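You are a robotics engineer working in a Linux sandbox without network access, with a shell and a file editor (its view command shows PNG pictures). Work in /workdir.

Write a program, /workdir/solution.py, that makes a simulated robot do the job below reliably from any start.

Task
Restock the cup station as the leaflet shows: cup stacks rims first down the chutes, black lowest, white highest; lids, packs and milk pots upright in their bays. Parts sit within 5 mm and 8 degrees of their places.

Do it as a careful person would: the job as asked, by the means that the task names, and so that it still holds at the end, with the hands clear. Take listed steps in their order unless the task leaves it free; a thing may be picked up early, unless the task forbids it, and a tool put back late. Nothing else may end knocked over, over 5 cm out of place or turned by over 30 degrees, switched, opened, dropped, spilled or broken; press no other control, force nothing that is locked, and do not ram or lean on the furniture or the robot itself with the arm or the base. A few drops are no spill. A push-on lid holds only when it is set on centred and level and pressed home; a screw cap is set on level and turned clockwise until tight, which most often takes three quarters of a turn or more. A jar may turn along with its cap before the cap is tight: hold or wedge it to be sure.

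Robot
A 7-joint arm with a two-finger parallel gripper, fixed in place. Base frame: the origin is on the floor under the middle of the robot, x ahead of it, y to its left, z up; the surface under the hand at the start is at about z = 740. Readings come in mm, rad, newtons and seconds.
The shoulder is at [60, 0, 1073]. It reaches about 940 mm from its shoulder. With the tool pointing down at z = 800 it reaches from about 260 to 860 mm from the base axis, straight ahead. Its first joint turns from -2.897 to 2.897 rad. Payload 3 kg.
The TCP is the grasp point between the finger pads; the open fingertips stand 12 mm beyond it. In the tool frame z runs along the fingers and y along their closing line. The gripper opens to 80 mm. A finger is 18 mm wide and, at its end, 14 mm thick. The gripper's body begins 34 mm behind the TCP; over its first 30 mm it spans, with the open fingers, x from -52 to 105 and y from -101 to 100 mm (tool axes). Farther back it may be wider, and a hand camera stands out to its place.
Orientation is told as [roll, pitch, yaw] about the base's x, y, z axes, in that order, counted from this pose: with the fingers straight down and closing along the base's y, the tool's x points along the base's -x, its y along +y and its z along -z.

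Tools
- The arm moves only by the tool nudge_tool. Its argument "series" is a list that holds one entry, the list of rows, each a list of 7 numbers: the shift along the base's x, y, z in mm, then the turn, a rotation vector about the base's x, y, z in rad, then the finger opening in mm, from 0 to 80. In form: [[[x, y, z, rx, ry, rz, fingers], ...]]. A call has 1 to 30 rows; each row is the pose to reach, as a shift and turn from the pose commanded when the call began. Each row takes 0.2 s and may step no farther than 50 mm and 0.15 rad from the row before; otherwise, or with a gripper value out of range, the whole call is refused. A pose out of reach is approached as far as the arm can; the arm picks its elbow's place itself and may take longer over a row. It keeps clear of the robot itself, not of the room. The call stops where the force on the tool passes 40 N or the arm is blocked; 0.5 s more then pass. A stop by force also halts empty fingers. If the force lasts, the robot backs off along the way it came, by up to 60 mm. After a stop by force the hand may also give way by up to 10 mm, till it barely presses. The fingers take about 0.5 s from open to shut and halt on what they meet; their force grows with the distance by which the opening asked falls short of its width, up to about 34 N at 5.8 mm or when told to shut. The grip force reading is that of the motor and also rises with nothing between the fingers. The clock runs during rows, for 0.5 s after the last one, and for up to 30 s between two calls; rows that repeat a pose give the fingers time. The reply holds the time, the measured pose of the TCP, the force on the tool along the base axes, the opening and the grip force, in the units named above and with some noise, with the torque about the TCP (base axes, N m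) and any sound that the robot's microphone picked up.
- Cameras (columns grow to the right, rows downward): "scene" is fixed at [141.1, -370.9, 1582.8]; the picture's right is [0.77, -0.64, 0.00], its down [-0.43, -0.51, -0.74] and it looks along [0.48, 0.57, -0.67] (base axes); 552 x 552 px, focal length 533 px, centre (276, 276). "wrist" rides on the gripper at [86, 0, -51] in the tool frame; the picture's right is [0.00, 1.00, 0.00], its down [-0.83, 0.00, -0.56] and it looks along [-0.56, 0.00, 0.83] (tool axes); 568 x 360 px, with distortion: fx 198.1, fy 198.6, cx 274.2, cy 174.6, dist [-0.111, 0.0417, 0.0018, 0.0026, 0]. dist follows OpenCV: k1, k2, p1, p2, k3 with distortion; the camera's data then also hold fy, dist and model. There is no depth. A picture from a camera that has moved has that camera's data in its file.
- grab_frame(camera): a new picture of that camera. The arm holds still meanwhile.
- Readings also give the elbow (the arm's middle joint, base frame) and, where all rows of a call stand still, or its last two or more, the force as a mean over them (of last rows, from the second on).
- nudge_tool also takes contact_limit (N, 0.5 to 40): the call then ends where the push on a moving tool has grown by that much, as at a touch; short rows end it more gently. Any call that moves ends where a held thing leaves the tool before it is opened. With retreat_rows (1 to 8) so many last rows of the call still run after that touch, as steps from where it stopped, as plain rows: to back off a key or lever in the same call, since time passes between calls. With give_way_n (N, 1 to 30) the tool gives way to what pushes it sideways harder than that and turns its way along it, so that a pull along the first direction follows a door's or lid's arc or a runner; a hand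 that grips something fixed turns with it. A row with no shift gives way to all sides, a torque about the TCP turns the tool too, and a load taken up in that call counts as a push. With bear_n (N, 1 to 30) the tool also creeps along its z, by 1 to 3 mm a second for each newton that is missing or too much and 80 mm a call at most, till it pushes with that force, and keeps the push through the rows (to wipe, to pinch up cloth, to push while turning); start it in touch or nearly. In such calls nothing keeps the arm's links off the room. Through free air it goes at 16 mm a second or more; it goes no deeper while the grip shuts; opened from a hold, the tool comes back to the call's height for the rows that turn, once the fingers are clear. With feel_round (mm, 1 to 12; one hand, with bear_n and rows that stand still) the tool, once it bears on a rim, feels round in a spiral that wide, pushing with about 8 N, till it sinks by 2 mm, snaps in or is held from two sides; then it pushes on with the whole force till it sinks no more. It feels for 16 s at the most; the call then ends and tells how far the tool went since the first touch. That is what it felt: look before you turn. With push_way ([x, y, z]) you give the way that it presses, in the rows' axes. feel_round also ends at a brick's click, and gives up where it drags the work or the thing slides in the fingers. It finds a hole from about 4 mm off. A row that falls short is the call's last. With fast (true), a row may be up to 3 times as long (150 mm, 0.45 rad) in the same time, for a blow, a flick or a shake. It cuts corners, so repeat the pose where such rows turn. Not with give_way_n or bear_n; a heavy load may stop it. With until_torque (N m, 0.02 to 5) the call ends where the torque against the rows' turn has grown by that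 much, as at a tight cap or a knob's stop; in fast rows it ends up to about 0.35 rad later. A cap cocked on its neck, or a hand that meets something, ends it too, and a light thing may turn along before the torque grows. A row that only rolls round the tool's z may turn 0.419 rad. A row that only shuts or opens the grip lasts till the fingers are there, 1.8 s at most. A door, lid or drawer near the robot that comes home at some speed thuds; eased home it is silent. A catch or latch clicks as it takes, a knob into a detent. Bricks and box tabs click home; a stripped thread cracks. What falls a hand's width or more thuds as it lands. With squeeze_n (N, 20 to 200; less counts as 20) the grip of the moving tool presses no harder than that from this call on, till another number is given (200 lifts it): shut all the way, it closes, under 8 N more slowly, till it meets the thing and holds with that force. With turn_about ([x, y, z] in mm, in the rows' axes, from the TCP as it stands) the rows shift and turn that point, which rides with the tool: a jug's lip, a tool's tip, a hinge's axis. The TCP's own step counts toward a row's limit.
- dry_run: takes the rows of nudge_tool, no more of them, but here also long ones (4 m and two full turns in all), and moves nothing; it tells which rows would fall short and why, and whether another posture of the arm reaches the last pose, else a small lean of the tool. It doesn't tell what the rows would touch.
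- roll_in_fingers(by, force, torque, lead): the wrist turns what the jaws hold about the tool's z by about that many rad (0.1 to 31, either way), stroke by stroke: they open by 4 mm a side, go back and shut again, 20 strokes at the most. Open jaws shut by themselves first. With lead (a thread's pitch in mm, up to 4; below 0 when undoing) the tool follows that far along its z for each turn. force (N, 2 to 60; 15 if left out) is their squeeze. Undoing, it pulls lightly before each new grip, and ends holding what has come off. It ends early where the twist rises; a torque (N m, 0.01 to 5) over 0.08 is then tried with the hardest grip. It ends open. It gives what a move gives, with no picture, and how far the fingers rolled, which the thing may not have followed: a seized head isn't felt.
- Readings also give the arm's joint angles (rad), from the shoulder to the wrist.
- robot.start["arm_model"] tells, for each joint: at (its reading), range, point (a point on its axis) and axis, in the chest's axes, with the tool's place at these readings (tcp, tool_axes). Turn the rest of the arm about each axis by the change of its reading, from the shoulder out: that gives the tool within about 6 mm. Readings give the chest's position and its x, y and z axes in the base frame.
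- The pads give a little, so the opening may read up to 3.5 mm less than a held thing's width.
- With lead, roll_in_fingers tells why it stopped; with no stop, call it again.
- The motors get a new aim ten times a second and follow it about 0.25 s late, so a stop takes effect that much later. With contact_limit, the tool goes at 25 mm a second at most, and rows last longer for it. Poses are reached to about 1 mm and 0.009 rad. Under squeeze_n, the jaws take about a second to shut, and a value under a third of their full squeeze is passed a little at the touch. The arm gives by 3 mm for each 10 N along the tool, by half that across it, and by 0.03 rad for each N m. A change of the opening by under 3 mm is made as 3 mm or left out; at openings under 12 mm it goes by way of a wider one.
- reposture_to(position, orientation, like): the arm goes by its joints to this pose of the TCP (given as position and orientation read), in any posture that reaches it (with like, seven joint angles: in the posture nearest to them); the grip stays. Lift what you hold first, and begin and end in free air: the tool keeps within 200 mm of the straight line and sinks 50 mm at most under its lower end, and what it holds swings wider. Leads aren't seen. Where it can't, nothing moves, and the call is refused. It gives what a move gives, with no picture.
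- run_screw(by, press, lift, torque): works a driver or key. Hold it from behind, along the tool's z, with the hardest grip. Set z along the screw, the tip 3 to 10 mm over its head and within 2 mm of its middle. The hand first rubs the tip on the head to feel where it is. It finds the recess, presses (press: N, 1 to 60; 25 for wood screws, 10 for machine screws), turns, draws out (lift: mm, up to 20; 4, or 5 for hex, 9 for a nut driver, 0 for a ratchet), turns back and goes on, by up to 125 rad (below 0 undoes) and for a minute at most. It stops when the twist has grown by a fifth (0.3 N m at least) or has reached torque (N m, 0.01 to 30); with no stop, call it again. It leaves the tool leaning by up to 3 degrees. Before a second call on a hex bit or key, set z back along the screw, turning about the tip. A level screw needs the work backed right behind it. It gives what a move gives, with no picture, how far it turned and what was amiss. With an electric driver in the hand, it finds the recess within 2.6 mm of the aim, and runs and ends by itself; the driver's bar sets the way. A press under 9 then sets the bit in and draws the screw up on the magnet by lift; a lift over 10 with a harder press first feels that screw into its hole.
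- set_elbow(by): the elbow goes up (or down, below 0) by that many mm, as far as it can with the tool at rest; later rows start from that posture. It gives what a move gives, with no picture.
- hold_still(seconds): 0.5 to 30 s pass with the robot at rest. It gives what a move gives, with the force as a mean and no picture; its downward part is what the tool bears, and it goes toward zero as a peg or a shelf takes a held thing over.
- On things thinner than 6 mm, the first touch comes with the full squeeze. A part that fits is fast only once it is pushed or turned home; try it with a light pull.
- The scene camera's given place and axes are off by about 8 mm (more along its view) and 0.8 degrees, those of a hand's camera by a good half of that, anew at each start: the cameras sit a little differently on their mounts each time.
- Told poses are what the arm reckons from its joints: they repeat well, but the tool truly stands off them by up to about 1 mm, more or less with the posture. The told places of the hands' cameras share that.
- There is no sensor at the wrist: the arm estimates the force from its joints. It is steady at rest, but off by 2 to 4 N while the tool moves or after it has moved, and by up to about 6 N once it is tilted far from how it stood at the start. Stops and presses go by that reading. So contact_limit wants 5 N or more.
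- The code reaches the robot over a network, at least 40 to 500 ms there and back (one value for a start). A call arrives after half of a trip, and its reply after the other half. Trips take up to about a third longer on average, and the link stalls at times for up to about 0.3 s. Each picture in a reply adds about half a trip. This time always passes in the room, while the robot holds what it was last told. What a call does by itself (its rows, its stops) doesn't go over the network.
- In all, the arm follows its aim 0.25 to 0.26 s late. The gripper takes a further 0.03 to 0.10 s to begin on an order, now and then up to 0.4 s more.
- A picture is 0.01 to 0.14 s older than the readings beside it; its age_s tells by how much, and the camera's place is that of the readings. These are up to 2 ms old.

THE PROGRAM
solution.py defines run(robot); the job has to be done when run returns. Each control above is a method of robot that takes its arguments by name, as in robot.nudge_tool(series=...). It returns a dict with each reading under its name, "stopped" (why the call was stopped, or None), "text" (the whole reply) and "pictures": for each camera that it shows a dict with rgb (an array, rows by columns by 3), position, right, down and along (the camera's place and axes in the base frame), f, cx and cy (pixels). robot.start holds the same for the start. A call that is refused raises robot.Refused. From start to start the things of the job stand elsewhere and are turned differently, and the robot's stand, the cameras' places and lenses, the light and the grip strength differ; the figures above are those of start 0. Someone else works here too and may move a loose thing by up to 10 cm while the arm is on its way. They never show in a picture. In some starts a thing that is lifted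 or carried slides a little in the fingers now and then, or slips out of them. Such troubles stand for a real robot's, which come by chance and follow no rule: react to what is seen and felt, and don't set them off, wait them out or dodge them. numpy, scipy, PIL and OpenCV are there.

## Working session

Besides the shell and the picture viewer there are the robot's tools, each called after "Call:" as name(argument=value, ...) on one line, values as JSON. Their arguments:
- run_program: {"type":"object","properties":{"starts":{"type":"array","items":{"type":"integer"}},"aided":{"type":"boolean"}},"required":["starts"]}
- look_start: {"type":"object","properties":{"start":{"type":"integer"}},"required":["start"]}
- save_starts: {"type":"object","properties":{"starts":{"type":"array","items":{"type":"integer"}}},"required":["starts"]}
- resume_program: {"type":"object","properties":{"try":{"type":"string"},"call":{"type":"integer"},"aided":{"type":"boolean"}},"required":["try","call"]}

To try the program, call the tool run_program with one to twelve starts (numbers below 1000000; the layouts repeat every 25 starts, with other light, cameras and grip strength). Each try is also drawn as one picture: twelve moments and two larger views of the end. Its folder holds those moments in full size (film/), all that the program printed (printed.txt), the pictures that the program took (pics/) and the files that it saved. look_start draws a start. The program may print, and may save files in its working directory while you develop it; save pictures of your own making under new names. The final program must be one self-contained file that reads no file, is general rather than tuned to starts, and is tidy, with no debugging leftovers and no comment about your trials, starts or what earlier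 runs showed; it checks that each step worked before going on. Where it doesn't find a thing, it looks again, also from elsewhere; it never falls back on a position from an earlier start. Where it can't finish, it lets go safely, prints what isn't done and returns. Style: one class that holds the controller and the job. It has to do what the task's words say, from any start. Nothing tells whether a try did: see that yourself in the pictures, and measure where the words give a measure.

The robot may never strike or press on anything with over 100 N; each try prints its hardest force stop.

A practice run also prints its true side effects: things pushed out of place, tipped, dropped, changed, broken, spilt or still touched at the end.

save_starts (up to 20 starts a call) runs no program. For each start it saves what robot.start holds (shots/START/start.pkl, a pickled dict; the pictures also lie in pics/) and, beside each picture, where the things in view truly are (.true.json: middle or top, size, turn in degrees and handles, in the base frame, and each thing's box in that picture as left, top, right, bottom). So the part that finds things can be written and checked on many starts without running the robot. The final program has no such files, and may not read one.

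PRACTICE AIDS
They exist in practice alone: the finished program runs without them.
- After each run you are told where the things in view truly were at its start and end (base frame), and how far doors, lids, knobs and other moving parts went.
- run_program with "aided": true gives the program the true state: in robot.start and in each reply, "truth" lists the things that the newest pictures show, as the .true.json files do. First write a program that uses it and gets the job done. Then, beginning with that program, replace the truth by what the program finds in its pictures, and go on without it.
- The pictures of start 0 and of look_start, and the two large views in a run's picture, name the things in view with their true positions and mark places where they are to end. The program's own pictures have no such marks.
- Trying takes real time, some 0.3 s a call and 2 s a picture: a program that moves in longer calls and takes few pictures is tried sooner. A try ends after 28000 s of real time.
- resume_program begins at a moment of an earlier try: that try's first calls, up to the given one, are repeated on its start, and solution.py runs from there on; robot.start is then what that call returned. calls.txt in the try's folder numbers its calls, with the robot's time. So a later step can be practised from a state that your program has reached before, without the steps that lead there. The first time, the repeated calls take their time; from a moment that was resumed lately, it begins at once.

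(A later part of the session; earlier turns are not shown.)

```bash
cd /workdir && cat src/g_parts.py src/g_rests.py
```

```text
    # ----- finding the parts -----

    def furniture(self):
        return moved(self.station, TOWERS + [PACK_BAYS, PLATE] + LID_BAYS) + self.shelf

    def tones(self, view):
        """Lightness and warmth of each pixel, against the table's colour in that picture."""
        if view.tones is None:
            spots = carry(self.station, lattice(range(-600, 601, 30), range(-220, 400, 30), [0]))
            spots = spots[self.in_sight(view, spots, self.furniture() + moved(self.station, [FOOT]))]
            if len(spots) > 15:
                white = np.median(sample(view.smooth, self.project(view, spots)), 0)
            else:
                white = np.percentile(view.smooth, 85, axis=(0, 1))
            colour = view.smooth / np.maximum(white, 30).astype(np.float32)
            light = colour.mean(2)
            view.tones = np.dstack([light, (colour[..., 0] - colour[..., 2]) / (light + 0.03)])
        return view.tones

    @staticmethod
    def painted(tones, paint):
        return ((tones > paint[::2]) & (tones < paint[1::2])).all(-1)

    def outline(self, part):
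        """The edge model of a part among the other things."""
        others = self.furniture() + self.part_solids(part)

        def model(view, frame):
            eye = carry(inv(frame), [self.eye(view)[:3, 3]])[0]
            step = max(1.5, norm(eye - Z * part.kind.height / 2) / 70)
            lines = [(silhouette(body.corners, eye, 0, step), body) for body in part.sort.outlined]
            lines += [(edge(mark, contrast * (part is self.held), step), None) for mark, contrast in part.kind.marks
                      if (eye[2] > mark[0, 2] + 5 if mark[0, 2] else eye[2] < -5)]
            edges = np.vstack([
                line[~hidden(eye, line[:, :3], [body for body in part.kind.bodies if body is not own])]
                for line, own in lines])
            return edges[self.in_sight(view, carry(frame, edges[:, :3]), others)]

        return model

    def colour_share(self, part, frame, patch, paint, views):
        """The share of a patch of a part at some pose that shows a paint; None if it is not in sight."""
        others = self.furniture() + self.part_solids(part)
        points, normals, hits = carry(frame, patch[:, :3]), patch[:, 3:] @ frame[:3, :3].T, []
        for view in views:
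            slant = (unit(self.eye(view)[:3, 3] - points) * normals).sum(1)
            seen = points[((slant > 0.25) | (slant == 0)) & self.in_sight(view, points, others)]
            hits += list(self.painted(self.pick_pixels(self.tones(view), self.project(view, seen)), paint))
        return np.mean(hits) if len(hits) > 4 else None

    def colour_match(self, part, views):
        """How well a part shows the paints of its sort; it is in doubt while its first patch is hidden."""
        first, *others = (self.colour_share(part, part.pose, *patch, views) for patch in part.sort.patches)
        return min(share for share in (0.4 if first is None else first, *others) if share is not None)

    def best_views(self, part, views, count=4):
        """The pictures that show most of a part from nearest."""
        model = self.outline(part)
        middle = carry(part.pose, [Z * part.kind.height / 2])
        near = [view for view in views if self.in_sight(view, middle, [])[0]]
        sizes = [len(model(view, part.pose)) for view in near]
        return [near[k] for k in np.argsort(sizes)[::-1][:count] if sizes[k] > 12]

    def likeness(self, part, views, quality):
        """How well a part's edges and colours fit the pictures, given the quality of its last fit.

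        It takes more to believe a single picture, or that a lid stack is upside down.
        """
        edges = 0.55 * self.seek(views, self.outline(part), part.pose, part.pose[None])[0] + 0.6 * quality
        credit = min(1, 0.7 * len(views)) * (0.78 if part.kind is LID and part.pose[2, 2] < -0.9 else 1)
        return edges * credit * min(1, 0.2 + self.colour_match(part, views)) * self.room_for(part)

    def refine(self, part, views):
        """Shifts and turns a part on the table till it fits the pictures; tells how well."""
        start = part.pose

        def place(numbers):
            frame = pose(turn=Z * numbers[2]) @ start
            frame[:3, 3] = start[:3, 3] + (*numbers[:2], 0)
            return frame

        slack = (5, 5, 1e-6 if part.kind.disc and abs(start[2, 2]) > 0.95 else 0.15)
        numbers, quality = self.fit(views, self.outline(part), place, slack, (3, 2, 1.5))
        part.pose = place(numbers)
        return quality

    def peaks(self, views, z, solids, measure, least):
        """The places on the table over which a measure peaks, taken where pictures fall on a level plane."""
        grid = self.floor_grid(self.station, np.arange(-640, 640, 2.0), np.arange(-330, 420, 2.0), z)
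        coarse, total, weights = grid[2::5, 2::5], 0, 0.4
        for view in views:
            eye = self.eye(view)[:3, 3]
            flat, valid = self.flatten(view, np.dstack([view.smooth, self.filled(view)]), grid)
            free = ~hidden(eye, coarse.reshape(-1, 3), solids).reshape(coarse.shape[:2])
            steep = free * unit(eye - coarse)[..., 2].clip(0) ** 3
            weight = cv2.erode(cv2.resize(steep, valid.shape[::-1]) * valid, np.ones((9, 9)))
            down, across = np.gradient(flat[..., :3], axis=(0, 1))
            slopes = (across + 1j * down) * (weight > 0)[..., None]
            power = (np.abs(slopes) ** 2).sum(2) + (view.grain / 1.5) ** 2
            total = total + weight * measure((slopes ** 2).sum(2) / power, flat[..., 3])
            weights = weights + weight
        score = blur(total / weights, 0.8)
        found = (score == cv2.dilate(score, np.ones((21, 21)))) & (score > least)
        spots = (grid[found] - z * Z)[np.argsort(-score[found])]
        return spots[clearance(spots[:, None] + 3 * Z, moved(self.station, [FOOT]) + self.part_solids(), 10) > 8]

    def filled(self, view):
        """Where a picture shows the colour of a pack's filling."""
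        return np.any([self.painted(self.tones(view), paint) for paint in (WOOD, GOLD, NAVY)], 0)

    def hints(self, kind, views):
        """Places where a part of some kind may stand, by its round top or its filling's colour."""
        radius, z = kind.disc or (0, 75)
        offsets = np.arange(-16, 17) * 2.0
        spokes = offsets + 1j * offsets[:, None]
        kernel = np.exp(-((np.abs(spokes) - radius) / 1.8) ** 2)
        kernel = kernel / kernel.sum() * np.exp(2j * np.angle(spokes))

        def measure(edges, filled):
            if kind.disc:
                return cv2.filter2D(edges.real, -1, kernel.real) + cv2.filter2D(edges.imag, -1, kernel.imag)
            return blur(filled, 5) - 0.5 * blur(filled, 16)

        return self.peaks(views, z, self.furniture(), measure, 0.13)

    def odd_spots(self, views):
        """Places where edges run in all directions although no known thing is there."""
        def measure(edges, _):
            return blur(np.abs(edges), 11) - np.hypot(blur(edges.real, 11), blur(edges.imag, 11))

        return self.peaks(views, 20, self.furniture() + self.part_solids(), measure, 0.03)

    def room_for(self, part):
        """Whether an account of a part leaves room for the things that are known."""
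        points = carry(part.pose, np.vstack([part.kind.points, part.kind.height / 2 * Z]))[None]
        return clearance(points, moved(self.station, CORE) + self.shelf + self.part_solids(part), 1)[0] > -4.5

    def classify(self, part, sorts, views):
        """Gives a part the sort whose colours it shows best; tells how well."""
        matches = []
        for part.sort in sorts:
            matches.append(self.colour_match(part, views))
        part.sort = sorts[np.argmax(matches)]
        return max(matches)

    @staticmethod
    def account(sort, frame):
        return Record(kind=sort.kind, sort=sort, pose=frame, slot=None, hemmed=None, distinct=0.3, score=0)

    def examine(self, sorts, rest, spot, span, views):
        """The best account of a part of one of some like sorts that rests in some way near a spot."""
        part = self.account(sorts[0], pose(spot) @ rest)
        near = self.best_views(part, views)
        if not near or span < 20 and self.classify(part, sorts, near) < 0.15:
            return part
        model, steps = self.outline(part), range(-span, span + 1, 3)
        shifts = pose(lattice(steps, steps, [0]))
        yaws = range(0, 360 if abs(rest[2, 2]) < 0.95 else 1 if part.kind.disc else 180, 10)
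        trials = [self.seek(near, model, frame, shifts @ frame) for frame in pose(spot) @ spin(Z, yaws) @ rest]
        accounts = []
        for _, frame in sorted(trials, key=lambda trial: -trial[0])[:1 + len(trials) // 8]:
            accounts.append(account := copy(part))
            account.pose = frame
            near = self.best_views(account, views) if span > 20 else near
            self.classify(account, sorts, near)
            account.score = self.likeness(account, near, self.refine(account, near))
        best = max(accounts, key=lambda account: account.score)
        if span > 20 and best.score > 0.15:
            tipped = self.tipped(best, self.best_views(best, views))
            if tipped.score > best.score + 0.08 and -4 < self.altitude(tipped) < 10:
                return tipped
        return best

    def tipped(self, part, views):
        """An account of a part as it fits the pictures when it need not rest level."""
        middle, tipped = pose(Z * part.kind.height / 2), copy(part)

        def place(numbers):
            return part.pose @ middle @ pose(numbers[:3], numbers[3:]) @ inv(middle)

        slack = (5, 5, 5, 0.2, 0.2, 1e-6 if part.kind.disc else 0.2)
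        numbers, quality = self.fit(views, self.outline(part), place, slack, (4, 3, 2, 1.5, 1.5))
        tipped.pose = place(numbers)
        tipped.score = self.likeness(tipped, views, quality)
        return tipped

    @staticmethod
    def altitude(part):
        return carry(part.pose, part.kind.points)[:, 2].min() - TABLE

    def missing(self, sort):
        return sort.count - sum(part.sort is sort for part in self.parts)

    def forget(self, part):
        """Notes that a part has to be looked for."""
        self.parts = [other for other in self.parts if other is not part]
        self.lost.append(part)
        self.scans = 0
        if part.slot:
            part.slot.part = None

    def presence(self, part, view):
        """How well a picture shows a part where it is believed to be; 1 if it cannot tell."""
        model = self.outline(part)
        if norm(self.eye(view)[:3, 3] - part.pose[:3, 3]) > 450 or len(model(view, part.pose)) < 35:
            return 1
        return self.seek([view], model, part.pose, NEARBY @ part.pose)[0]

    def seated(self, part, view):
        """Whether a picture shows a part in its place, by its edges and the colour of its top."""
        score, frame = self.seek([view], self.outline(part), part.pose, part.pose @ NEARBY)
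        top = max(part.sort.patches, key=lambda patch: patch[0][0, 2])
        return score > part.sort.seated and (self.colour_share(part, frame, *top, [view]) or 0) > 0.4

    def absent(self, view, place):
        """Forgets the loose parts near a pose that a picture does not show, and returns them."""
        gone = [part for part in self.loose() if norm((part.pose - place)[:2, 3]) < NEAR
                and self.presence(part, view) < part.distinct]
        for part in gone:
            part.distinct -= 0.12
            self.forget(part)
        return gone

    def review(self, view):
        """Checks that the loose parts near the hand are still where they were."""
        if gone := self.absent(view, view.tool):
            raise Setback(f"the {gone[0].sort.name} is not seen where it was")

    def wanted(self):
        """The sorts of which parts are missing, in one list for each kind."""
        groups = [[sort for sort in sorts if self.missing(sort)] for sorts in (CUPS, PACKS, LIDS, [MILK])]
        return list(filter(None, groups))

    def adopt(self, accounts, least=None):
        """Takes the accounts that are sure, or over some score, for true: the best first, and none that clash."""
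        for part in sorted(accounts, key=lambda part: -part.score):
            new = self.missing(part.sort) and all(part is not known for known in self.parts)
            if new and part.score > (least or part.kind.sure) and self.room_for(part):
                self.parts.append(part)

    def find_parts(self, views):
        """Adds the missing parts that the pictures show: the plainly upright ones, then the others.

        A lid stack looks much the same however it rests, so all ways are weighed. A faint
        account is believed only once the whole table has been scanned for a better one.
        """
        accounts = [self.examine(sorts, np.eye(4), spot, 0 if sorts[0].kind.disc else 15, views)
                    for sorts in self.wanted()
                    for spot in self.hints(sorts[0].kind, views)[:6 + sum(map(self.missing, sorts))]]
        accounts += [self.examine([part.sort], rest, part.pose[:3, 3], 21, views)
                     for part in accounts if part.kind is LID and part.score > LIKENESS for rest in LID.rests[1:]]
        self.adopt(accounts)
        for spot in self.odd_spots(views)[:3 + sum(map(self.missing, SORTS))] if self.wanted() else []:
            accounts += [self.examine(sorts, rest, spot, max(21, int(0.55 * sorts[0].kind.height)), views)
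                         for sorts in self.wanted() for rest in sorts[0].kind.rests]
            self.adopt(accounts)
        self.adopt(accounts, LIKENESS + 0.05 * (len(SCAN_TURNS) - self.scans))

    # ----- finding parts that fell on the station -----

    def compare(self):
        """Pictures of the station like the first ones, with maps of what has changed for no known reason."""
        views, window = [], np.ones((5, 5), np.uint8)
        for empty in self.empty_views:
            for view in self.look_from(empty.joints[None], 12):
                old = empty.smooth * np.median(view.smooth / (empty.smooth + 1), axis=(0, 1))
                gap = np.maximum(view.smooth - cv2.dilate(old, window), cv2.erode(old, window) - view.smooth)
                change = np.minimum(norm(gap.clip(0), axis=2) / (0.25 * old.mean(2) + 10), 1)
                telling = cv2.erode(self.beside(view, self.part_solids()) * empty.free, window, borderValue=0)
                view.change = np.where(telling, change, 0.4).astype(np.float32)
                views.append(view)
        return views

    def changed_spots(self, views):
        """The points over the station that have changed in most pictures."""
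        spots = carry(self.station, lattice(range(-140, 141, 5), range(-115, 111, 5), range(20, 151, 5)))
        votes = np.mean([self.pick_pixels(blur(view.change, 7), self.project(view, spots)) for view in views], 0)
        votes[clearance(spots[:, None], moved(self.station, TOWERS) + self.part_solids(), 10) < 8] = 0
        for _ in range(3):
            yield (spot := spots[votes.argmax()])
            votes[norm(spots - spot, axis=1) < 40] = 0

    def jitter(self, kind, frames, size, count):
        """For each of some poses of a part, itself and others that are shifted and turned at random."""
        steps = self.random.normal(0, size, (*frames.shape[:-2], count, 6))
        steps[..., 0, :] = 0
        turns = steps[..., 3:] * (1, 1, not kind.disc) * 2.5 / kind.height
        middle = pose(Z * kind.height / 2)
        return frames[..., None, :, :] @ middle @ pose(steps[..., :3], turns) @ inv(middle)

    def cover(self, sort, frames, views):
        """For poses of a part, how well it would account for the changes and the colours in the pictures."""
        points, middle = sort.kind.points, Z * sort.kind.height / 2
        body = middle + 0.85 * (points[::len(points) // 40] - middle)
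        total = 0
        for view in views:
            total += self.pick_pixels(view.change, self.project(view, carry(frames, body))).mean(-1)
            for patch, paint in sort.patches:
                shown = view.change * self.painted(self.tones(view), paint)
                total += 0.3 * self.pick_pixels(shown, self.project(view, carry(frames, patch[::3, :3]))).mean(-1)
        return total

    def hunt(self, sort, spot, views):
        """The best account of a part that rests in any way round a point."""
        kind, turns = sort.kind, Rotation.random(60, self.random).as_rotvec()
        frames = pose(spot, turns) @ pose(-Z * kind.height / 2)
        for size in (8, 8, 5, 5, 3, 3):
            trials = self.jitter(kind, frames, size, 40)
            covers = self.cover(sort, trials, views)
            frames = trials[np.arange(len(frames)), covers.argmax(1)]
        accounts = [self.account(sort, frame) for frame in frames[np.argsort(-covers.max(1))]]
        near = self.best_views(accounts[0], views)
        for size, count in ((3, 40), (2.5, 20), (1.5, 8)):
            for part in accounts[:count]:
                part.score, part.pose = self.seek(
                    near, self.outline(part), part.pose, self.jitter(kind, part.pose, size, 300))
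            accounts = sorted(accounts[:count], key=lambda part: -part.score)
        return max((self.tipped(part, near) for part in accounts), key=lambda part: part.score)

    def find_on_station(self, sorts):
        """Adds missing parts that rest on the station, in their places or not."""
        views = self.compare()
        for spot, sort in product(self.changed_spots(views) if len(views) > 2 else [], sorts):
            if self.missing(sort):
                self.adopt([self.hunt(sort, spot, views)], LIKENESS)
        for part, slot in product(self.loose(), self.slots):
            if part.sort is slot.sort and not slot.part and self.in_place(part, slot):
                self.occupy(slot, part)
        return views

    def in_place(self, part, slot):
        """Whether an account of a part agrees with a place."""
        offset, middle = inv(self.station @ slot.seat) @ part.pose, Z * part.kind.height / 2
        return norm(carry(offset, [middle]) - middle) < 5.5 and offset[2, 2] > np.cos(10 * DEG)
```

```bash
cd /workdir && cat src/h_plan.py
```

```text
    # ----- planning -----

    @staticmethod
    def grasp(level, lean, skew=0, roll=0):
        """The tool's pose in a part's frame; with a lean over 0 the camera is on top."""
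        return (pose(np.multiply.outer(level, Z)) @ spin(Z, skew) @ spin(Y, lean) @ spin(X, roll)
                @ DOWN @ inv(PADS))

    def holds(self, kind):
        """The ways to hold a kind of part for putting it in its place, each with its cost."""
        handling = HANDLING[kind.name]
        return [(abs(lean) / 15 + 4 * (lean > 35) + (level - handling.levels[0]) / 3, inv(self.grasp(level, lean)))
                for level, lean in product(handling.levels, handling.leans)]

    @staticmethod
    def worth(room):
        """What some room round the hand is worth: the first few mm count most."""
        return room + 2 * np.minimum(room - 6, 0)

    def approach(self, part, frames, holds, costs, opening, back, like=None):
        """The best of some ways to bring the hand to a part's pose and away again, or None.

        The hand comes down from a safe height and covers the last stretch against the
        vector back. Room counts for a way; its cost, strained joints and a posture unlike
        the one given count against it. Ways that ended in a bump are avoided, and after
        setbacks chance has a say, so that a way that failed is not taken again and again.
        """
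        solids, hand = self.obstacles(part), self.hand_points(opening)
        frames, holds = np.broadcast_arrays(frames, holds)
        tools = frames @ inv(holds)
        backs = np.broadcast_to(back, (len(tools), 3))
        bumps = sum((apart(tools, bump) < 14 for bump in self.bumps), np.zeros(len(tools)))
        costs = costs + 2 * bumps + np.clip(self.setbacks - 1, 0, 5) * self.random.random(len(tools))
        room = np.where(bumps < 5, np.inf, 0)
        for points in (hand[::8], hand):
            rows = np.flatnonzero(room > LEAST_ROOM)
            room[rows] = clearance(carry(tools[rows], points), solids, AMPLE_ROOM)
        rows = np.flatnonzero(room > LEAST_ROOM)
        best = None
        for elbow in (0, 1, -1):
            prices = costs[rows] + 8 * abs(elbow)
            if not len(rows) or best and best.merit > (self.worth(room[rows]) - prices).max() - 1:
                break
            joints, reached = self.postures(tools[rows], elbow)
            strain = self.strain(joints)
            usable = reached & (strain < 1) & (self.arm_room(joints, solids) > LEAST_ROOM)
            prices += np.abs(joints - (joints if like is None else like)) @ (0, 0, 1.5, 0, 1.5, 0, 0.5)
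            hopes = self.worth(room[rows]) - prices - 5 * strain
            for k in [k for k in np.argsort(-hopes) if usable[k]][:20]:
                if best and best.merit > hopes[k] - 1:
                    break
                row = rows[k]
                plan = Record(part=part, frame=frames[row], hold=holds[row], opening=opening, back=backs[row])
                if self.lead_away(plan, joints[k], solids):
                    plan.merit -= prices[k]
                    best = plan if not best or plan.merit > best.merit else best
        return best

    def lead_away(self, plan, joints, solids):
        """Completes a plan with the best climb to the safe height; tells whether there is one.

        A load is only taken as far along it as it needs to come free.
        """
        tool, kind = plan.frame @ inv(plan.hold), plan.part.kind
        hand = carry(tool, self.hand_points(plan.opening))
        load = carry(plan.frame, kind.points)
        shares, drifts = np.linspace(0, 1, 7), np.array([0, -0.3, 0.5, -0.7, 1, -1.2])
        near = (clearance(hand + np.outer(shares, plan.back)[:, None], solids, AMPLE_ROOM) + shares).min()
        if near < LEAST_ROOM:
            return False
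        sunk = load - SAG * kind.height * plan.frame[:3, 2]
        lowest = min(hand[:, 2].min(), sunk[:, 2].min())
        rises = max(15, TABLE + self.layer() + 18 - lowest - plan.back[2]) + np.arange(0, 100, 15)
        free = clearance(sunk + plan.back + np.outer(rises, Z)[:, None], solids, 15 if kind is PACK else 2)
        rise = rises[free.argmax()]
        climbs = rise * (Z + np.outer(drifts, unit((tool[:3, 3] - self.shoulder) * (1, 1, 0))))
        ways = plan.back + climbs[:, None] * shares[:, None] ** 1.5
        stops = pose(ways[:, ::2]) @ tool
        angles, reached = self.inverse(stops.reshape(-1, 4, 4), joints, 18)
        rooms = np.where(reached, self.arm_room(angles, solids), -1).reshape(-1, 4).min(1)
        strains = np.maximum(self.strain(angles).reshape(-1, 4).max(1), self.strain(joints))
        plan.merit = -np.inf
        for k in np.flatnonzero((rooms > LEAST_ROOM) & (strains < 1)):
            room, cost = min(near, rooms[k]), 5 * strains[k] + abs(drifts[k])
            if self.worth(room) - cost > plan.merit:
                room = min(room, clearance(hand + ways[k, 1:, None], solids, AMPLE_ROOM).min(),
                           clearance(load + ways[k, 1:, None], solids, AMPLE_ROOM).min() + 4)
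                if room > LEAST_ROOM and self.worth(room) - cost > plan.merit:
                    plan.merit, plan.room = self.worth(room) - cost, room
                    plan.high, plan.joints = stops[k, -1], angles[4 * k + 3]
                    low = clearance(np.vstack([hand, sunk]) + ways[k, ::2, None], solids, 10).argmax()
                    plan.low, plan.low_joints = stops[k, low], angles[4 * k + low]
                    plan.swept = np.vstack([hand, load]) + np.vstack([0 * Z, ways[k]])[:, None]
        return plan.merit > -np.inf

    def plan_pick(self, part, hold, like=None):
        """How to take a part from the table so that it is held in some way."""
        turns = spin(Z, HANDLING[part.kind.name].turns)
        return self.approach(part, part.pose @ turns, hold, np.zeros(len(turns)),
                             part.kind.width + PICK_GAP, 50 * Z, like)

    def plan_release(self, part, slot, hold):
        """How to put a part that is held in some way into its place."""
        handling = HANDLING[part.kind.name]
        seat, turns = self.station @ slot.seat, spin(Z, handling.turns)
        frames = np.concatenate([seat @ release @ turns for _, release in handling.releases])
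        costs = np.repeat([cost for cost, _ in handling.releases], len(turns)).astype(float)
        camera = (frames @ inv(hold))[:, :3, 0]
        if part.kind is CUP:
            costs += 2 * (1 + camera @ seat[:3, 1])
        elif part.kind is PACK:
            costs += 1 + camera @ seat[:3, 0] * np.sign(slot.seat[0, 3])
        return self.approach(part, frames, hold, costs, part.kind.width + RELEASE_GAP,
                             seat[:3, 2] * (handling.depth + 12), np.zeros(7))

    def plan_transfer(self, slot, parts):
        """Of some parts, the one that best goes to a place, with the ways to do it; or None."""
        best = None
        for cost, hold in self.holds(slot.sort.kind):
            if best and best.merit > 3 * AMPLE_ROOM - cost - 5:
                continue
            release = self.plan_release(parts[0], slot, hold)
            for part in parts:
                if release and (not best or AMPLE_ROOM + 2 * release.merit - cost > best.merit + 1):
                    pick = self.plan_pick(part, hold, release.joints)
                    merit = pick and pick.merit + 2 * release.merit - cost
                    if pick and (not best or merit > best.merit):
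                        best = Record(slot=slot, pick=pick, release=release, merit=merit)
        return best

    @staticmethod
    def spans(kind, holds, backs):
        """How wide the fingers have to be to get round a part, if they come against some vectors of the tool."""
        points, least = carry(holds, kind.points), 0
        for share in np.linspace(0, 1, 6):
            x, y, z = np.moveaxis(points - share * backs[:, None], -1, 0)
            reach = (np.abs(y) - np.interp(z, (-24, -7), (8, 0))) * (np.abs(x) < 11) * (z < 13)
            least = np.maximum(least, 2 * reach.max(1))
        return least

    def plan_rescue(self, part, leans=STANDING_LEANS, roll=0, gap=PICK_GAP):
        """Any way to take a part off the table, be it askew, that lets it be set down better; or None."""
        kind, standing = part.kind, leans is STANDING_LEANS
        levels = HANDLING[kind.name].rescue_levels[not standing]
        grips = np.array(list(product(levels, leans, range(0, 360, 10), {roll, -roll})), float)
        palms = carry(self.grasp(*grips.T), PALM_POINTS[::4])
        grips = grips[(clearance(palms, kind.solids, 5) > 3) & ((palms[..., 2].min(1) > 8) | (not standing))]
        heights, slants, skews, _ = grips.T
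        costs = np.abs(slants) / 40 + np.abs(heights - levels[0]) / 10
        frames, grips[:, 2] = part.pose @ spin(Z, skews * (kind is not PACK)), skews * (kind is PACK)
        costs += np.abs((grips[:, 2] + 45) % 90 - 45) / (8 if part.pose[2, 2] > 0.9 else 2)
        holds = inv(self.grasp(*grips.T))
        axes = (frames @ inv(holds))[:, :3, :3]
        backs = 50 * unit(axes[:, 2] * (1, 0, 1))
        openings = (self.spans(kind, holds, backs) + gap - 1) // 4 * 4
        openings[(openings > 84) | (np.abs(axes[:, 2, 1]) > 0.8)] = 0
        backs = (axes @ backs[..., None])[..., 0]
        plans = [self.approach(part, frames[rows], holds[rows], costs[rows], min(opening, 80), backs[rows])
                 for opening in set(openings) - {0} for rows in [openings == opening]]
        return max(filter(None, plans), key=lambda plan: plan.merit, default=None)

    def plan_drag(self, part):
        """How to draw a part that rests flat into the open with the shut fingers on its top, or None."""
        if part.kind is not (LID if abs(part.pose[2, 2]) > 0.9 else PACK) or self.altitude(part) > 5:
            return None
        body = carry(part.pose, part.kind.points)
        top = np.r_[carry(part.pose, [0.3 * part.kind.height * Z])[0, :2], body[:, 2].max()]
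        leans, yaws, _ = lattice((0, 15, -15, 30, -30), range(0, 360, 10), [0]).T
        tools = pose(top + 4 * Z) @ self.grasp(0 * leans, leans, yaws)
        plan = self.approach(part, part.pose, inv(tools) @ part.pose, np.abs(leans) / 10, 0, 50 * Z)
        if not plan:
            return None
        solids, shares, tool = self.obstacles(part)[1:], np.linspace(0, 1, 9)[:, None], plan.frame @ inv(plan.hold)
        hand = carry(tool, self.hand_points(0))
        least = min(LEAST_ROOM, clearance(body[None], solids, 10)[0] - 1)
        ways = np.vstack([ring(length, 0, 24) for length in (50, 90, 130)])
        joints, reached = self.inverse(pose(1.3 * ways) @ tool, plan.joints, 18)
        ways = [way for way in ways[reached & (self.strain(joints) < 1) & (self.arm_room(joints, solids) > 8)]
                if carry(inv(self.station), [top + way])[0, 1] > -160
                and clearance(body + (shares * way)[:, None], solids, 10).min() > least
                and clearance(hand + (shares * way)[:, None], solids, 10).min() > LEAST_ROOM]
        plan.way = max(ways, default=None, key=lambda way: clearance((body + way)[None], solids, 80)[0]
                       - norm(way) / 10 - self.awkward(top + way))
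        return plan if ways else None

    def awkward(self, points):
        """How far points lie from where the arm works best, in cm."""
        return np.abs(norm(points - self.shoulder, axis=-1) - 600) / 10

    def plan_set_down(self, part):
        """How to stand the held part on a free patch of the table, or else leave it where it can be stood up."""
        spots = lattice(range(-500, 501, 20), range(-168, 121, 18), [0])
        spots, outer = carry(self.station, spots), np.maximum(np.abs(spots[:, :2]) - (420, 110), 0).sum(1)
        taken = moved(self.station, STATION) + moved(self.home, STATION) + self.shelf
        taken += self.part_solids(part) + part.shunned
        if part.kind is not POT:
            taken += moved(self.station, [block((-230, 230), (-400, 0), (0, 100))])
        free = clearance(spots[:, None] + np.outer((5, 20, 80), Z), taken, 110) - part.kind.width / 2
        costs = self.awkward(spots) / 6 + norm(spots - part.pose[:3, 3], axis=1) / 150 + outer / 20 - free / 8
        best = [k for k in np.argsort(costs) if free[k] > 12][:150]
        best = best[::len(best) // 60 + 1]
        first, others = None, spin(Y, (110, -110)) if part.kind.disc else spin(X, (90, -90))
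        for rest in (*spin(Y, (0, 90, -90)), *others, part.pose):
            rest = pose(-carry(rest, [Z * part.kind.height / 2])[0]) @ rest
            turns = spin(Z, range(0, 360, 20)) @ pose(-Z * carry(rest, part.kind.points)[:, 2].min()) @ rest
            frames = (pose(spots[best])[:, None] @ turns).reshape(-1, 4, 4)
            overhead = clearance(carry(frames, [100 * Z]) + 60 * Z, taken, 80)
            prices = np.repeat(costs[best], len(turns)) - overhead / 20
            for _ in range(6):
                plan = self.approach(part, frames, part.hold, prices, part.gap + PICK_GAP, 50 * Z, self.joints())
                if not plan:
                    break
                left, first = self.account(part.sort, plan.frame), first or plan
                if plan.frame[2, 2] > 0.99 or self.cleared(left).plan_rescue(left):
                    return plan
                prices += 6 * (apart(frames, plan.frame) < 130)
        return first

    def loose(self, sort=None):
        """The known parts that lie about on the table, all or those of one sort."""
        return [part for part in self.parts
                if not part.slot and part is not self.held and (sort is None or part.sort is sort)]

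    def imagine(self, loose, filled, station):
        """A copy of the controller to plan in, with other loose parts, filled places and station's pose."""
        twin = copy(self)
        twin.station = station
        twin.parts = loose + [Record(kind=slot.sort.kind, pose=station @ slot.seat) for slot in filled]
        return twin

    def cleared(self, part):
        """A copy of the controller to plan in, in which only one part lies about."""
        return self.imagine([part], [slot for slot in self.slots if slot.part], self.station)

    def in_the_way(self, swept, part=None):
        """The loose parts, but for one, that some moving points come near to, nearest first."""
        others = [other for other in self.loose() if other is not part]
        gaps = [clearance(swept, moved(other.pose, other.kind.solids), 20).min() for other in others]
        return [others[k] for k in np.argsort(gaps) if gaps[k] < 8]

    def plan_clearing(self, parts, depth=2, **manner):
        """How to take away one of some parts, or else one that is in the way of that; or None."""
        plan = next(filter(None, (self.plan_rescue(part, **manner) for part in parts)), None)
        for part in parts if depth else []:
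            if not plan and (way := self.cleared(part).plan_rescue(part, **manner)):
                plan = self.plan_clearing(self.in_the_way(way.swept, part), depth - 1, **manner)
        return plan

    def hindrances(self, slot):
        """The parts that have to be moved so that a place can be filled: those for it, or others."""
        parts, holds = self.loose(slot.sort), [hold for _, hold in self.holds(slot.sort.kind)]
        if any(self.plan_release(parts[0], slot, hold) for hold in holds):
            return parts
        twin = self.cleared(parts[0])
        way = next(filter(None, (twin.plan_release(parts[0], slot, hold) for hold in holds)), None)
        return self.in_the_way(way.swept) if way else []

    def access(self, part, station):
        """The room for taking a part when it is the only one about and the chutes are full."""
        if carry(inv(self.home), [part.pose[:3, 3]])[0, 1] < 40:
            return AMPLE_ROOM
        chutes = [slot for slot in self.slots if slot.sort.kind is CUP]
        plan = self.imagine([part], chutes, station).plan_rescue(part)
        return plan.room if plan else 0

    def hemmed_in(self):
        """The loose parts that stand too close behind the station."""
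        for part in self.loose():
            if part.hemmed is None:
                part.hemmed = self.access(part, self.home) < 5
        return [part for part in self.loose() if part.hemmed]

    def plan_slide(self, part):
        """A pose of the station that frees a part, with the parts in the way of sliding it there."""
        away = -np.sign(carry(inv(self.home), [part.pose[:3, 3]])[0, 0])
        options = []
        for x, y in product((60, 100, 130), (0, -40)):
            goal = self.home @ pose((away * x, y, 0))
            swept = carry(self.home @ pose(np.linspace((0, 0, 0), (away * x, y, 0), 10)), STATION_POINTS)
            blockers = self.in_the_way(swept, part)
            if clearance(swept, self.shelf, 10).min() > 4 and (room := self.access(part, goal)):
                options.append((self.worth(room) - norm((x, y)) / 40 - 3 * len(blockers), goal, blockers))
        return max(options, key=lambda option: option[0], default=(0, None, []))[1:]
```

```bash
cd /workdir && cat src/i_hand.py src/e_path.py
```

```text
    # ----- handling the parts -----

    def sight_grip(self, view):
        """Measures where on the pads the part was caught."""
        part, model = self.held, self.outline(self.held)
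        start = view.tool @ part.hold
        offsets = np.outer(np.arange(-3, 3.1, 0.5), np.cross(view.tool[:3, 1], start[:3, 2]))
        found = self.seek([view], model, start, pose(offsets) @ start)[1]
        shift, quality = self.fit([view], model, lambda shift: pose(shift) @ found, (1, 1, 0.02), (3, 2, 1.5))
        part.pose = pose(shift) @ found if quality > 0.3 else start
        part.hold = part.grip = part.caught = inv(view.tool) @ part.pose
        return quality

    def sight_load(self, view):
        """Measures how far the held part has moved between the pads.

        A slide across them and a swing round them look much alike. The part is
        taken to have swung if it was jolted, and else to have slid.
        """
        part, model, pads = self.held, self.outline(self.held), view.tool @ PADS
        kept = view.tool @ part.grip
        if len(model(view, kept)) < 20:
            return 0
        across, axis = unit(np.cross(pads[:3, 1], kept[:3, 2])), kept[:3, 2]

        def fitted(start, slack, reaches):
            def place(numbers):
                swing = pads @ pose(Y * numbers[0], Y * numbers[1]) @ inv(pads)
                return swing @ pose(numbers[2] * axis + numbers[3] * across) @ start

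            numbers, quality = self.fit([view], model, place, slack, reaches)
            return quality, place(numbers)

        quality, part.pose = fitted(kept, (0.3, 0.012, 0.25, 0.05), (2, 1.5))
        slides = np.arange(-6, 0.3 * part.kind.height, 1.5)
        if part.kind.taper:
            slides = (part.gap - self.reading["grip_width"]) / part.kind.taper + np.arange(-7.5, 5, 1.5)
        sunk = pose([side * across - slide * axis for slide, side in product(slides, np.arange(-9, 9.1, 0.75))
                     if abs(side) < (0.1 if part.jolted else 0.8 + abs(slide))]) @ kept
        least, slack = quality + 0.12, (0.3, 0.02, 1, 0.1) if part.jolted else (0.3, 0.012, 1, 0.7)
        for swings in np.arange(-24, 25).reshape(7, 7) if part.jolted else [[0]]:
            trials = ((pads @ spin(Y, swings) @ inv(pads))[:, None] @ sunk).reshape(-1, 4, 4)
            score, frame = fitted(self.seek([view], model, kept, trials)[1], slack, (3, 2, 1.5))
            if (score := score - abs(np.mean(swings)) / 125) > max(least, quality):
                quality, part.pose = score, frame
                part.grip, part.gap = inv(view.tool) @ frame, self.reading["grip_width"]
        part.hold, part.jolted = inv(view.tool) @ part.pose, False
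        return quality

    def press(self, goal, force=7):
        """Moves the tool to a pose unless it meets something; returns how far short it stays."""
        self.glide(goal, touch=force)
        return norm(difference(self.tool(), goal)[0])

    def withdraw(self):
        """Backs out to the safe height by the way that the hand came, letting go of all but a load."""
        if self.opening == 0 and not self.held:
            self.grip(min(80, self.reading["grip_width"] + PICK_GAP))
        while self.way_out:
            self.glide(self.way_out[0])
            del self.way_out[0]
            if self.reading["stopped"]:
                raise Setback("the hand was stopped on its way up")

    def set_out(self, plan, joints):
        """Travels to where a plan begins; a plan that the arm cannot get to is avoided from then on."""
        try:
            self.travel(joints)
        except NoWay:
            self.bumps += 3 * [plan.frame @ inv(plan.hold)]
            raise

    def reach(self, plan):
        """Brings the hand close over a loose part; returns the tool's pose for touching it."""
        part, views = plan.part, []
        grasp = inv(part.pose) @ plan.frame @ inv(plan.hold)
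        self.grip(plan.opening)
        self.set_out(plan, plan.joints)
        for _ in range(2):
            views.append(self.look())
            self.review(views[-1])
            self.refine(part, views)
            self.way_out = [plan.high]
            self.settle(pose(plan.back) @ part.pose @ grasp)
        self.way_out = [self.tool(), plan.high]
        return part.pose @ grasp

    def take(self, plan):
        """Picks a part off the table; the pads turn it square to them."""
        part = plan.part
        if self.press(tool := self.reach(plan)) > 3:
            self.bumps += 3 * [tool]
            self.forget(part)
            raise Setback(f"the fingers met something on the way to the {part.sort.name}")
        part.gap = self.grip(0)
        if not part.kind.gaps[0] < part.gap < part.kind.gaps[1]:
            self.forget(part)
            raise Setback(f"the {part.sort.name} is not in the fingers")
        sides = X + Y if part.kind.disc else X if part.gap < 32 else Y
        normal = plan.hold[:3, :3] @ unit(plan.hold[1, :3] * sides)
        squared = pose(turn=unit(np.cross(normal, Y)) * np.arccos(min(normal[1], 1)))
        part.hold, fallen = PADS @ squared @ inv(PADS) @ plan.hold, part.pose[2, 2] < 0.9
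        part.tries, part.shunned, part.jolted, part.vague, self.held = 0, [], fallen, False, part
        self.sight_grip(self.look())
        self.way_out[-1] = plan.high if fallen else plan.low
        self.withdraw()
        part.vague = self.sight_load(self.look()) < 0.25 and fallen

    def drag(self, plan):
        """Draws a low part over the table with the shut fingers on its top."""
        goal = self.reach(plan)
        self.forget(plan.part)
        if not 1 < self.press(pose(-8 * Z) @ goal) < 18:
            raise Setback(f"the fingers did not come down on the {plan.part.sort.name}")
        self.send(np.outer(np.r_[0, 0, 0, np.linspace(0, 1, 20)], (*plan.way, 0, 0, 0)),
                  bear_n=6, push_way=[0, 0, -1])
        self.way_out = [pose(plan.back) @ self.tool(), pose(plan.way) @ self.way_out[0], *self.way_out]

    def lower(self, plan, target, slack):
        """Brings the held part down as planned and lets go; target(view) tells the pose it is to get.

        A part of which it is not known how it hangs in the fingers is let go where it touches.
        """
        part, back = self.held, pose(plan.back)

        def aim():
            view = self.look()
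            if not part.vague:
                self.sight_load(view)
            if apart(part.hold, plan.hold) > 9:
                raise Setback(f"the {part.sort.name} has slid in the fingers")
            return target(view) @ inv(part.hold)

        def descend(goal, slack):
            arrived = self.press(goal, min(7 + part.tries, 12)) <= slack
            if not arrived and not part.vague:
                part.tries += 1
                self.bumps.append(tool)
                part.shunned += moved(plan.frame, part.kind.solids)
                raise Setback(f"the {part.sort.name} met something on its way down")
            return arrived

        self.set_out(plan, plan.joints if part.vague else plan.low_joints)
        tool = aim()
        self.way_out = [plan.high if part.vague else plan.low]
        if descend(back @ tool, 6):
            tool = aim()
            self.settle(back @ tool)
            self.way_out.insert(0, back @ tool)
            descend(tool, slack)
        part.pose, self.held, self.way_out[-1] = self.tool() @ part.hold, None, plan.high
        self.grip(plan.opening)

    def occupy(self, slot, part):
        part.slot, slot.part, part.pose = slot, part, self.station @ slot.seat
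        self.parts = [other for other in self.parts if other is not part] + [part]

    def confirm(self, part):
        """Whether a part is seen in its place, from where the hand is or else from the front."""
        return self.seated(part, self.look()) or any(
            self.seated(part, view) for shot in STATION_SHOTS[:5] for view in self.look_at(*shot))

    def put(self, slot, plan):
        """Puts the held part in its place; each new try aims a little differently."""
        part = self.held
        inward, back = HANDLING[part.kind.name].probes[part.tries]
        probe = pose((-inward if slot.seat[0, 3] > 0 else inward, back, 0))
        goal = slot.seat @ probe @ inv(self.station @ slot.seat) @ plan.frame
        self.lower(plan, lambda view: self.sight_station(view) @ goal, 6)
        self.occupy(slot, part)
        self.withdraw()
        if not self.confirm(part):
            self.forget(part)
            raise Setback(f"the {part.sort.name} is not seen in its place")

    def set_down(self):
        """Sets the held part on a free patch of the table, feeling for the table."""
        part, plan = self.held, self.plan_set_down(self.held)
        if not plan:
            raise Setback(f"there is no room to set the {part.sort.name} down")

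        def target(view):
            self.review(view)
            return pose(-1.5 * Z) @ plan.frame

        try:
            self.lower(plan, target, 6 + SAG * part.kind.height)
        except Setback:
            part.vague |= bool(self.reading["stopped"])
            raise
        self.forget(part)

    def slide_station(self, goal):
        """Slides the station to a pose, holding it by the wall between two of its empty bays."""
        high = pose(150 * Z) @ DIVIDER
        joints, reached = self.postures((self.station @ high)[None])
        if not reached[0]:
            raise Setback("the station is out of reach")
        self.grip(16)
        self.travel(joints[0])
        self.way_out = [self.tool()]
        self.glide(self.station @ pose(40 * Z) @ DIVIDER)
        start = self.sight_station(self.look())
        self.settle(start @ pose(25 * Z) @ DIVIDER)
        if self.press(start @ DIVIDER) > 3 or self.grip(0) > 6:
            raise Setback("the fingers did not get hold of the station")
        for _ in range(3):
            short = self.press(goal @ DIVIDER, 38)
            if not 1.5 < short < 15:
                break
        self.shift_station(self.tool() @ inv(DIVIDER))
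        self.way_out, self.unsure = [self.station @ high], True
        if short > 15:
            raise Setback("the station does not slide all the way")
    # ----- free paths -----

    def obstacles(self, without=None, layer=0):
        """All solids in the robot's frame, the table first; a layer on it may stand for loose parts."""
        column = ring(115, 0) + self.shoulder * (1, 1, 0)
        solids = [block((-2000, 2000), (-2000, 2000), (0, TABLE + layer)),
                  solid(column, column + Z * (self.shoulder[2] + 110))]
        return solids + moved(self.station, STATION) + self.shelf + self.part_solids(without or self.held)

    def part_solids(self, without=None):
        return [s for part in self.parts if part is not without for s in moved(part.pose, part.kind.solids)]

    @staticmethod
    def hand_points(opening):
        finger = FINGER_POINTS + Y * opening / 2
        return np.vstack([PALM_POINTS, finger, finger * (1, -1, 1)])

    def moving_points(self):
        """The hand and its load, with room for the load to slide or even to swing, in the tool's frame."""
        points = self.hand_points(self.reading["grip_width"])
        if self.held:
            kind = self.held.kind
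            load = np.vstack([kind.points, kind.points[kind.points[:, 2] < 1] - SAG * kind.height * Z])
            swings = PADS @ spin(Y, range(0, 360, 20) if self.held.vague else [0]) @ inv(PADS)
            points = np.vstack([points, *carry(swings @ self.held.hold, load[::3 if self.held.vague else 1])])
        return points

    def arm_room(self, joints, solids):
        """How far the forearm and the wrist stay from the solids."""
        _, points, axes = self.forward(joints)
        forearm = points[:, 5:6] - np.arange(0, 400, 35)[:, None] * axes[:, 4:5]
        flank = [forearm[:, :5] + side * axes[:, 5:6] for side in (40, 75)]
        centres = np.concatenate([forearm, *flank, (points[:, 5:6] + points[:, 6:]) / 2], 1)
        return clearance(centres, solids[:1] + solids[2:], 100) - 57

    def layer(self):
        """The height of the tallest part that may still stand anywhere on the table."""
        return max([slot.sort.kind.height for slot in self.slots if not slot.part], default=CUP.height)

    def doubts(self):
        """Where loose parts may have been moved to unseen; the empty hand keeps over the whole table."""
        if not self.held:
            return self.obstacles(layer=self.layer())[:1]
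        return [s for part in self.loose() if norm((part.pose - self.tool())[:2, 3]) > NEAR
                for s in moved(pose(part.pose[:3, 3]), [part.kind.range])]

    def detours(self, start, goal, count):
        """Joint angles by way of which the arm may get round something between two postures."""
        bases = np.linspace(start, goal, 3)
        tools = self.forward(bases)[0]
        inward = unit((self.shoulder - tools[:, :3, 3]) * (1, 1, 0))
        steps = [pose(Z * rise + inward * pull) @ tools
                 for rise, pull in product((0, 45, 100, 170, 260), (0, 60, 130, 210, -70))][1:]
        near, reached = self.inverse(np.concatenate(steps), np.tile(bases, (len(steps), 1)), 18)
        far = start + (goal - start) * self.random.random((count, 7))
        far[:, [1, 3, 5]] += self.random.uniform((-0.9, -1.2, -0.2), (0.2, 0.2, 0.6), (count, 3))
        return np.vstack([near[reached], far])

    def lane(self, start, goal):
        """Joint angles, between two postures, that carry the load upright round the station's front."""
        bases, hold = np.linspace(start, goal, 4), self.held.hold
        loads = self.forward(bases)[0] @ hold
        axes = loads[:, :3, 2]
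        upright = pose(turn=unit(np.cross(axes, Z)) * np.arccos(np.clip(axes[:, 2:], -1, 1))) @ loads
        upright[:, :3, 3] = 0
        spots = np.vstack([lattice(range(-320, 321, 80), (-135, -175), [0]), lattice((-270, 270), (-70, 30), [0])])
        spots = np.vstack([carry(self.station, spots), ring(90, TABLE, 8) + loads[0, :3, 3] * (1, 1, 0)])
        heights = SAG * self.held.kind.height + np.array([22, 48, 70, 120, 165])
        spots = (spots[:, None] + np.outer(heights, Z)).reshape(-1, 3)
        tools = (pose(spots)[:, None] @ upright @ inv(hold)).reshape(-1, 4, 4)
        joints, reached = self.inverse(tools, np.tile(bases, (len(spots), 1)), 22)
        return joints[reached]

    def hazards(self, stops):
        """For the legs between all stops, their length weighed by how bad it would be to lose the load.

        It is safest upright and low over the open table, away from the table's edge.
        """
        loads, half = inv(self.station) @ self.forward(stops)[0] @ self.held.hold, self.held.kind.height / 2
        states = np.c_[carry(loads, [half * Z])[:, 0], np.arccos(np.clip(loads[:, 2, 2], -1, 1)) / DEG]
        legs, total = states[:, None] - states, 0
        for share in np.arange(0.05, 1, 0.1):
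            x, y, z, tilt = np.moveaxis(states + share * legs, -1, 0)
            x = np.abs(x)
            over, behind = (x < 240) & (y > -120), (x < 260) & (y > np.where(x < 120, 60, -40))
            total += (z - half) / 25 + np.minimum(tilt / 8, 3) + 4 * over + 8 * behind + np.maximum(-170 - y, 0) / 10
        return norm(legs, axis=2) * np.maximum(total / 10, 1)

    def route(self, goal, margin, count):
        """The stops of a short way to some joint angles that is clear and safe for a load, or None."""
        stops, points = np.array([self.joints(), goal]), self.moving_points()
        solids, doubts = self.obstacles(), self.doubts()

        def room(joints, points):
            cloud = carry(self.forward(joints)[0], points)
            return np.c_[np.minimum(clearance(cloud, solids, 20), self.arm_room(joints, solids)),
                         clearance(cloud, doubts, 20)]

        ends, spare = self.forward(stops)[0][:, :3, 3], room(stops, points)

        def clear(joints, points):
            away = norm(self.forward(joints)[0][:, None, :3, 3] - ends, axis=2)
            needed = (spare - (2, 10) + away[..., None] * margin / (180, 45)).min(1)
            return (room(joints, points) >= np.minimum(margin, needed)).all(1)

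        def passable(first, last):
            way = np.linspace(first, last, int(norm((last - first) * LEVERS) / 15) + 2)
            return clear(way[::3], points[::8]).all() and clear(way, points).all()

        if not self.held and passable(*stops):
            return [goal]
        detours = np.vstack([self.detours(*stops, count)] + ([self.lane(*stops)] if self.held else []))
        detours = detours[self.strain(detours) < 1]
        stops = np.vstack([stops, detours[clear(detours, points[::3])]])
        costs = norm((stops[:, None] - stops) * LEVERS, axis=2) + 80
        if self.held:
            costs += self.hazards(stops) + costs ** 2 / 1500 + 200
        places, checked = self.forward(stops)[0][:, :3, 3], set()
        while (before := dijkstra(costs, indices=1, return_predecessors=True)[1])[0] >= 0:
            chain = [0]
            while chain[-1] != 1:
                chain.append(before[chain[-1]])
            for leg in zip(chain, chain[1:]):
                if leg not in checked and not passable(*stops[list(leg)]):
                    alike = np.outer(*(norm(places - places[end], axis=1) < 40 for end in leg))
                    costs[alike | alike.T] *= 1.15
                    costs[leg] = costs[leg[::-1]] = 0
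                    break
                checked.add(leg)
            else:
                return list(stops[chain[1:]])
        return None

    def find_route(self, goal):
        for margin, count in ((18, 60), (12, 120), (7, 200)):
            if stops := self.route(goal, margin, count):
                return stops
        raise NoWay("there is no free way for the arm")

    def travel(self, goal):
        for joints in self.find_route(goal):
            self.swing(joints)

    def vantages(self, point, distance, side, tilt):
        """Postures that aim the camera at a point, best first.

        The camera stands to the given side of the hand, in degrees from the station's
        front. The later postures lean, in case the first are too near to something.
        """
        sight = spin(Y, -20)[:3, 2]
        outward = unit((point - self.shoulder) * (1, 1, 0))
        leans, sides = np.array(list(product((0, 12, -12, 24, 36, 48), (0, 25, -25)))).T
        upright = pose(turn=difference(np.eye(4), self.station)[1]) @ spin(Z, 90 + side + sides)
        tools = (pose(point) @ spin(np.cross(outward, Z), leans) @ upright @ spin(Y, tilt) @ DOWN
                 @ pose(-distance * sight - CAMERA))
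        joints, reached = self.postures(tools)
        return joints[reached & (self.strain(joints) < 1)]

    def look_from(self, joints, margin):
        """A list with a picture from the first of some postures that is clear; empty if none can be had."""
        if len(joints):
            solids = self.obstacles(layer=self.layer())
            room = clearance(carry(self.forward(joints)[0], self.moving_points()), solids, 40)
            for posture in joints[np.minimum(room, self.arm_room(joints, solids)) > margin][:1]:
                with suppress(NoWay):
                    self.travel(posture)
                    return [self.look()]
        return []

    def look_at(self, point, distance, side, tilt=20):
        """A list with a picture of a point of the station's frame, or an empty one."""
        return self.look_from(self.vantages(carry(self.station, [point])[0], distance, side, tilt), 25)
```

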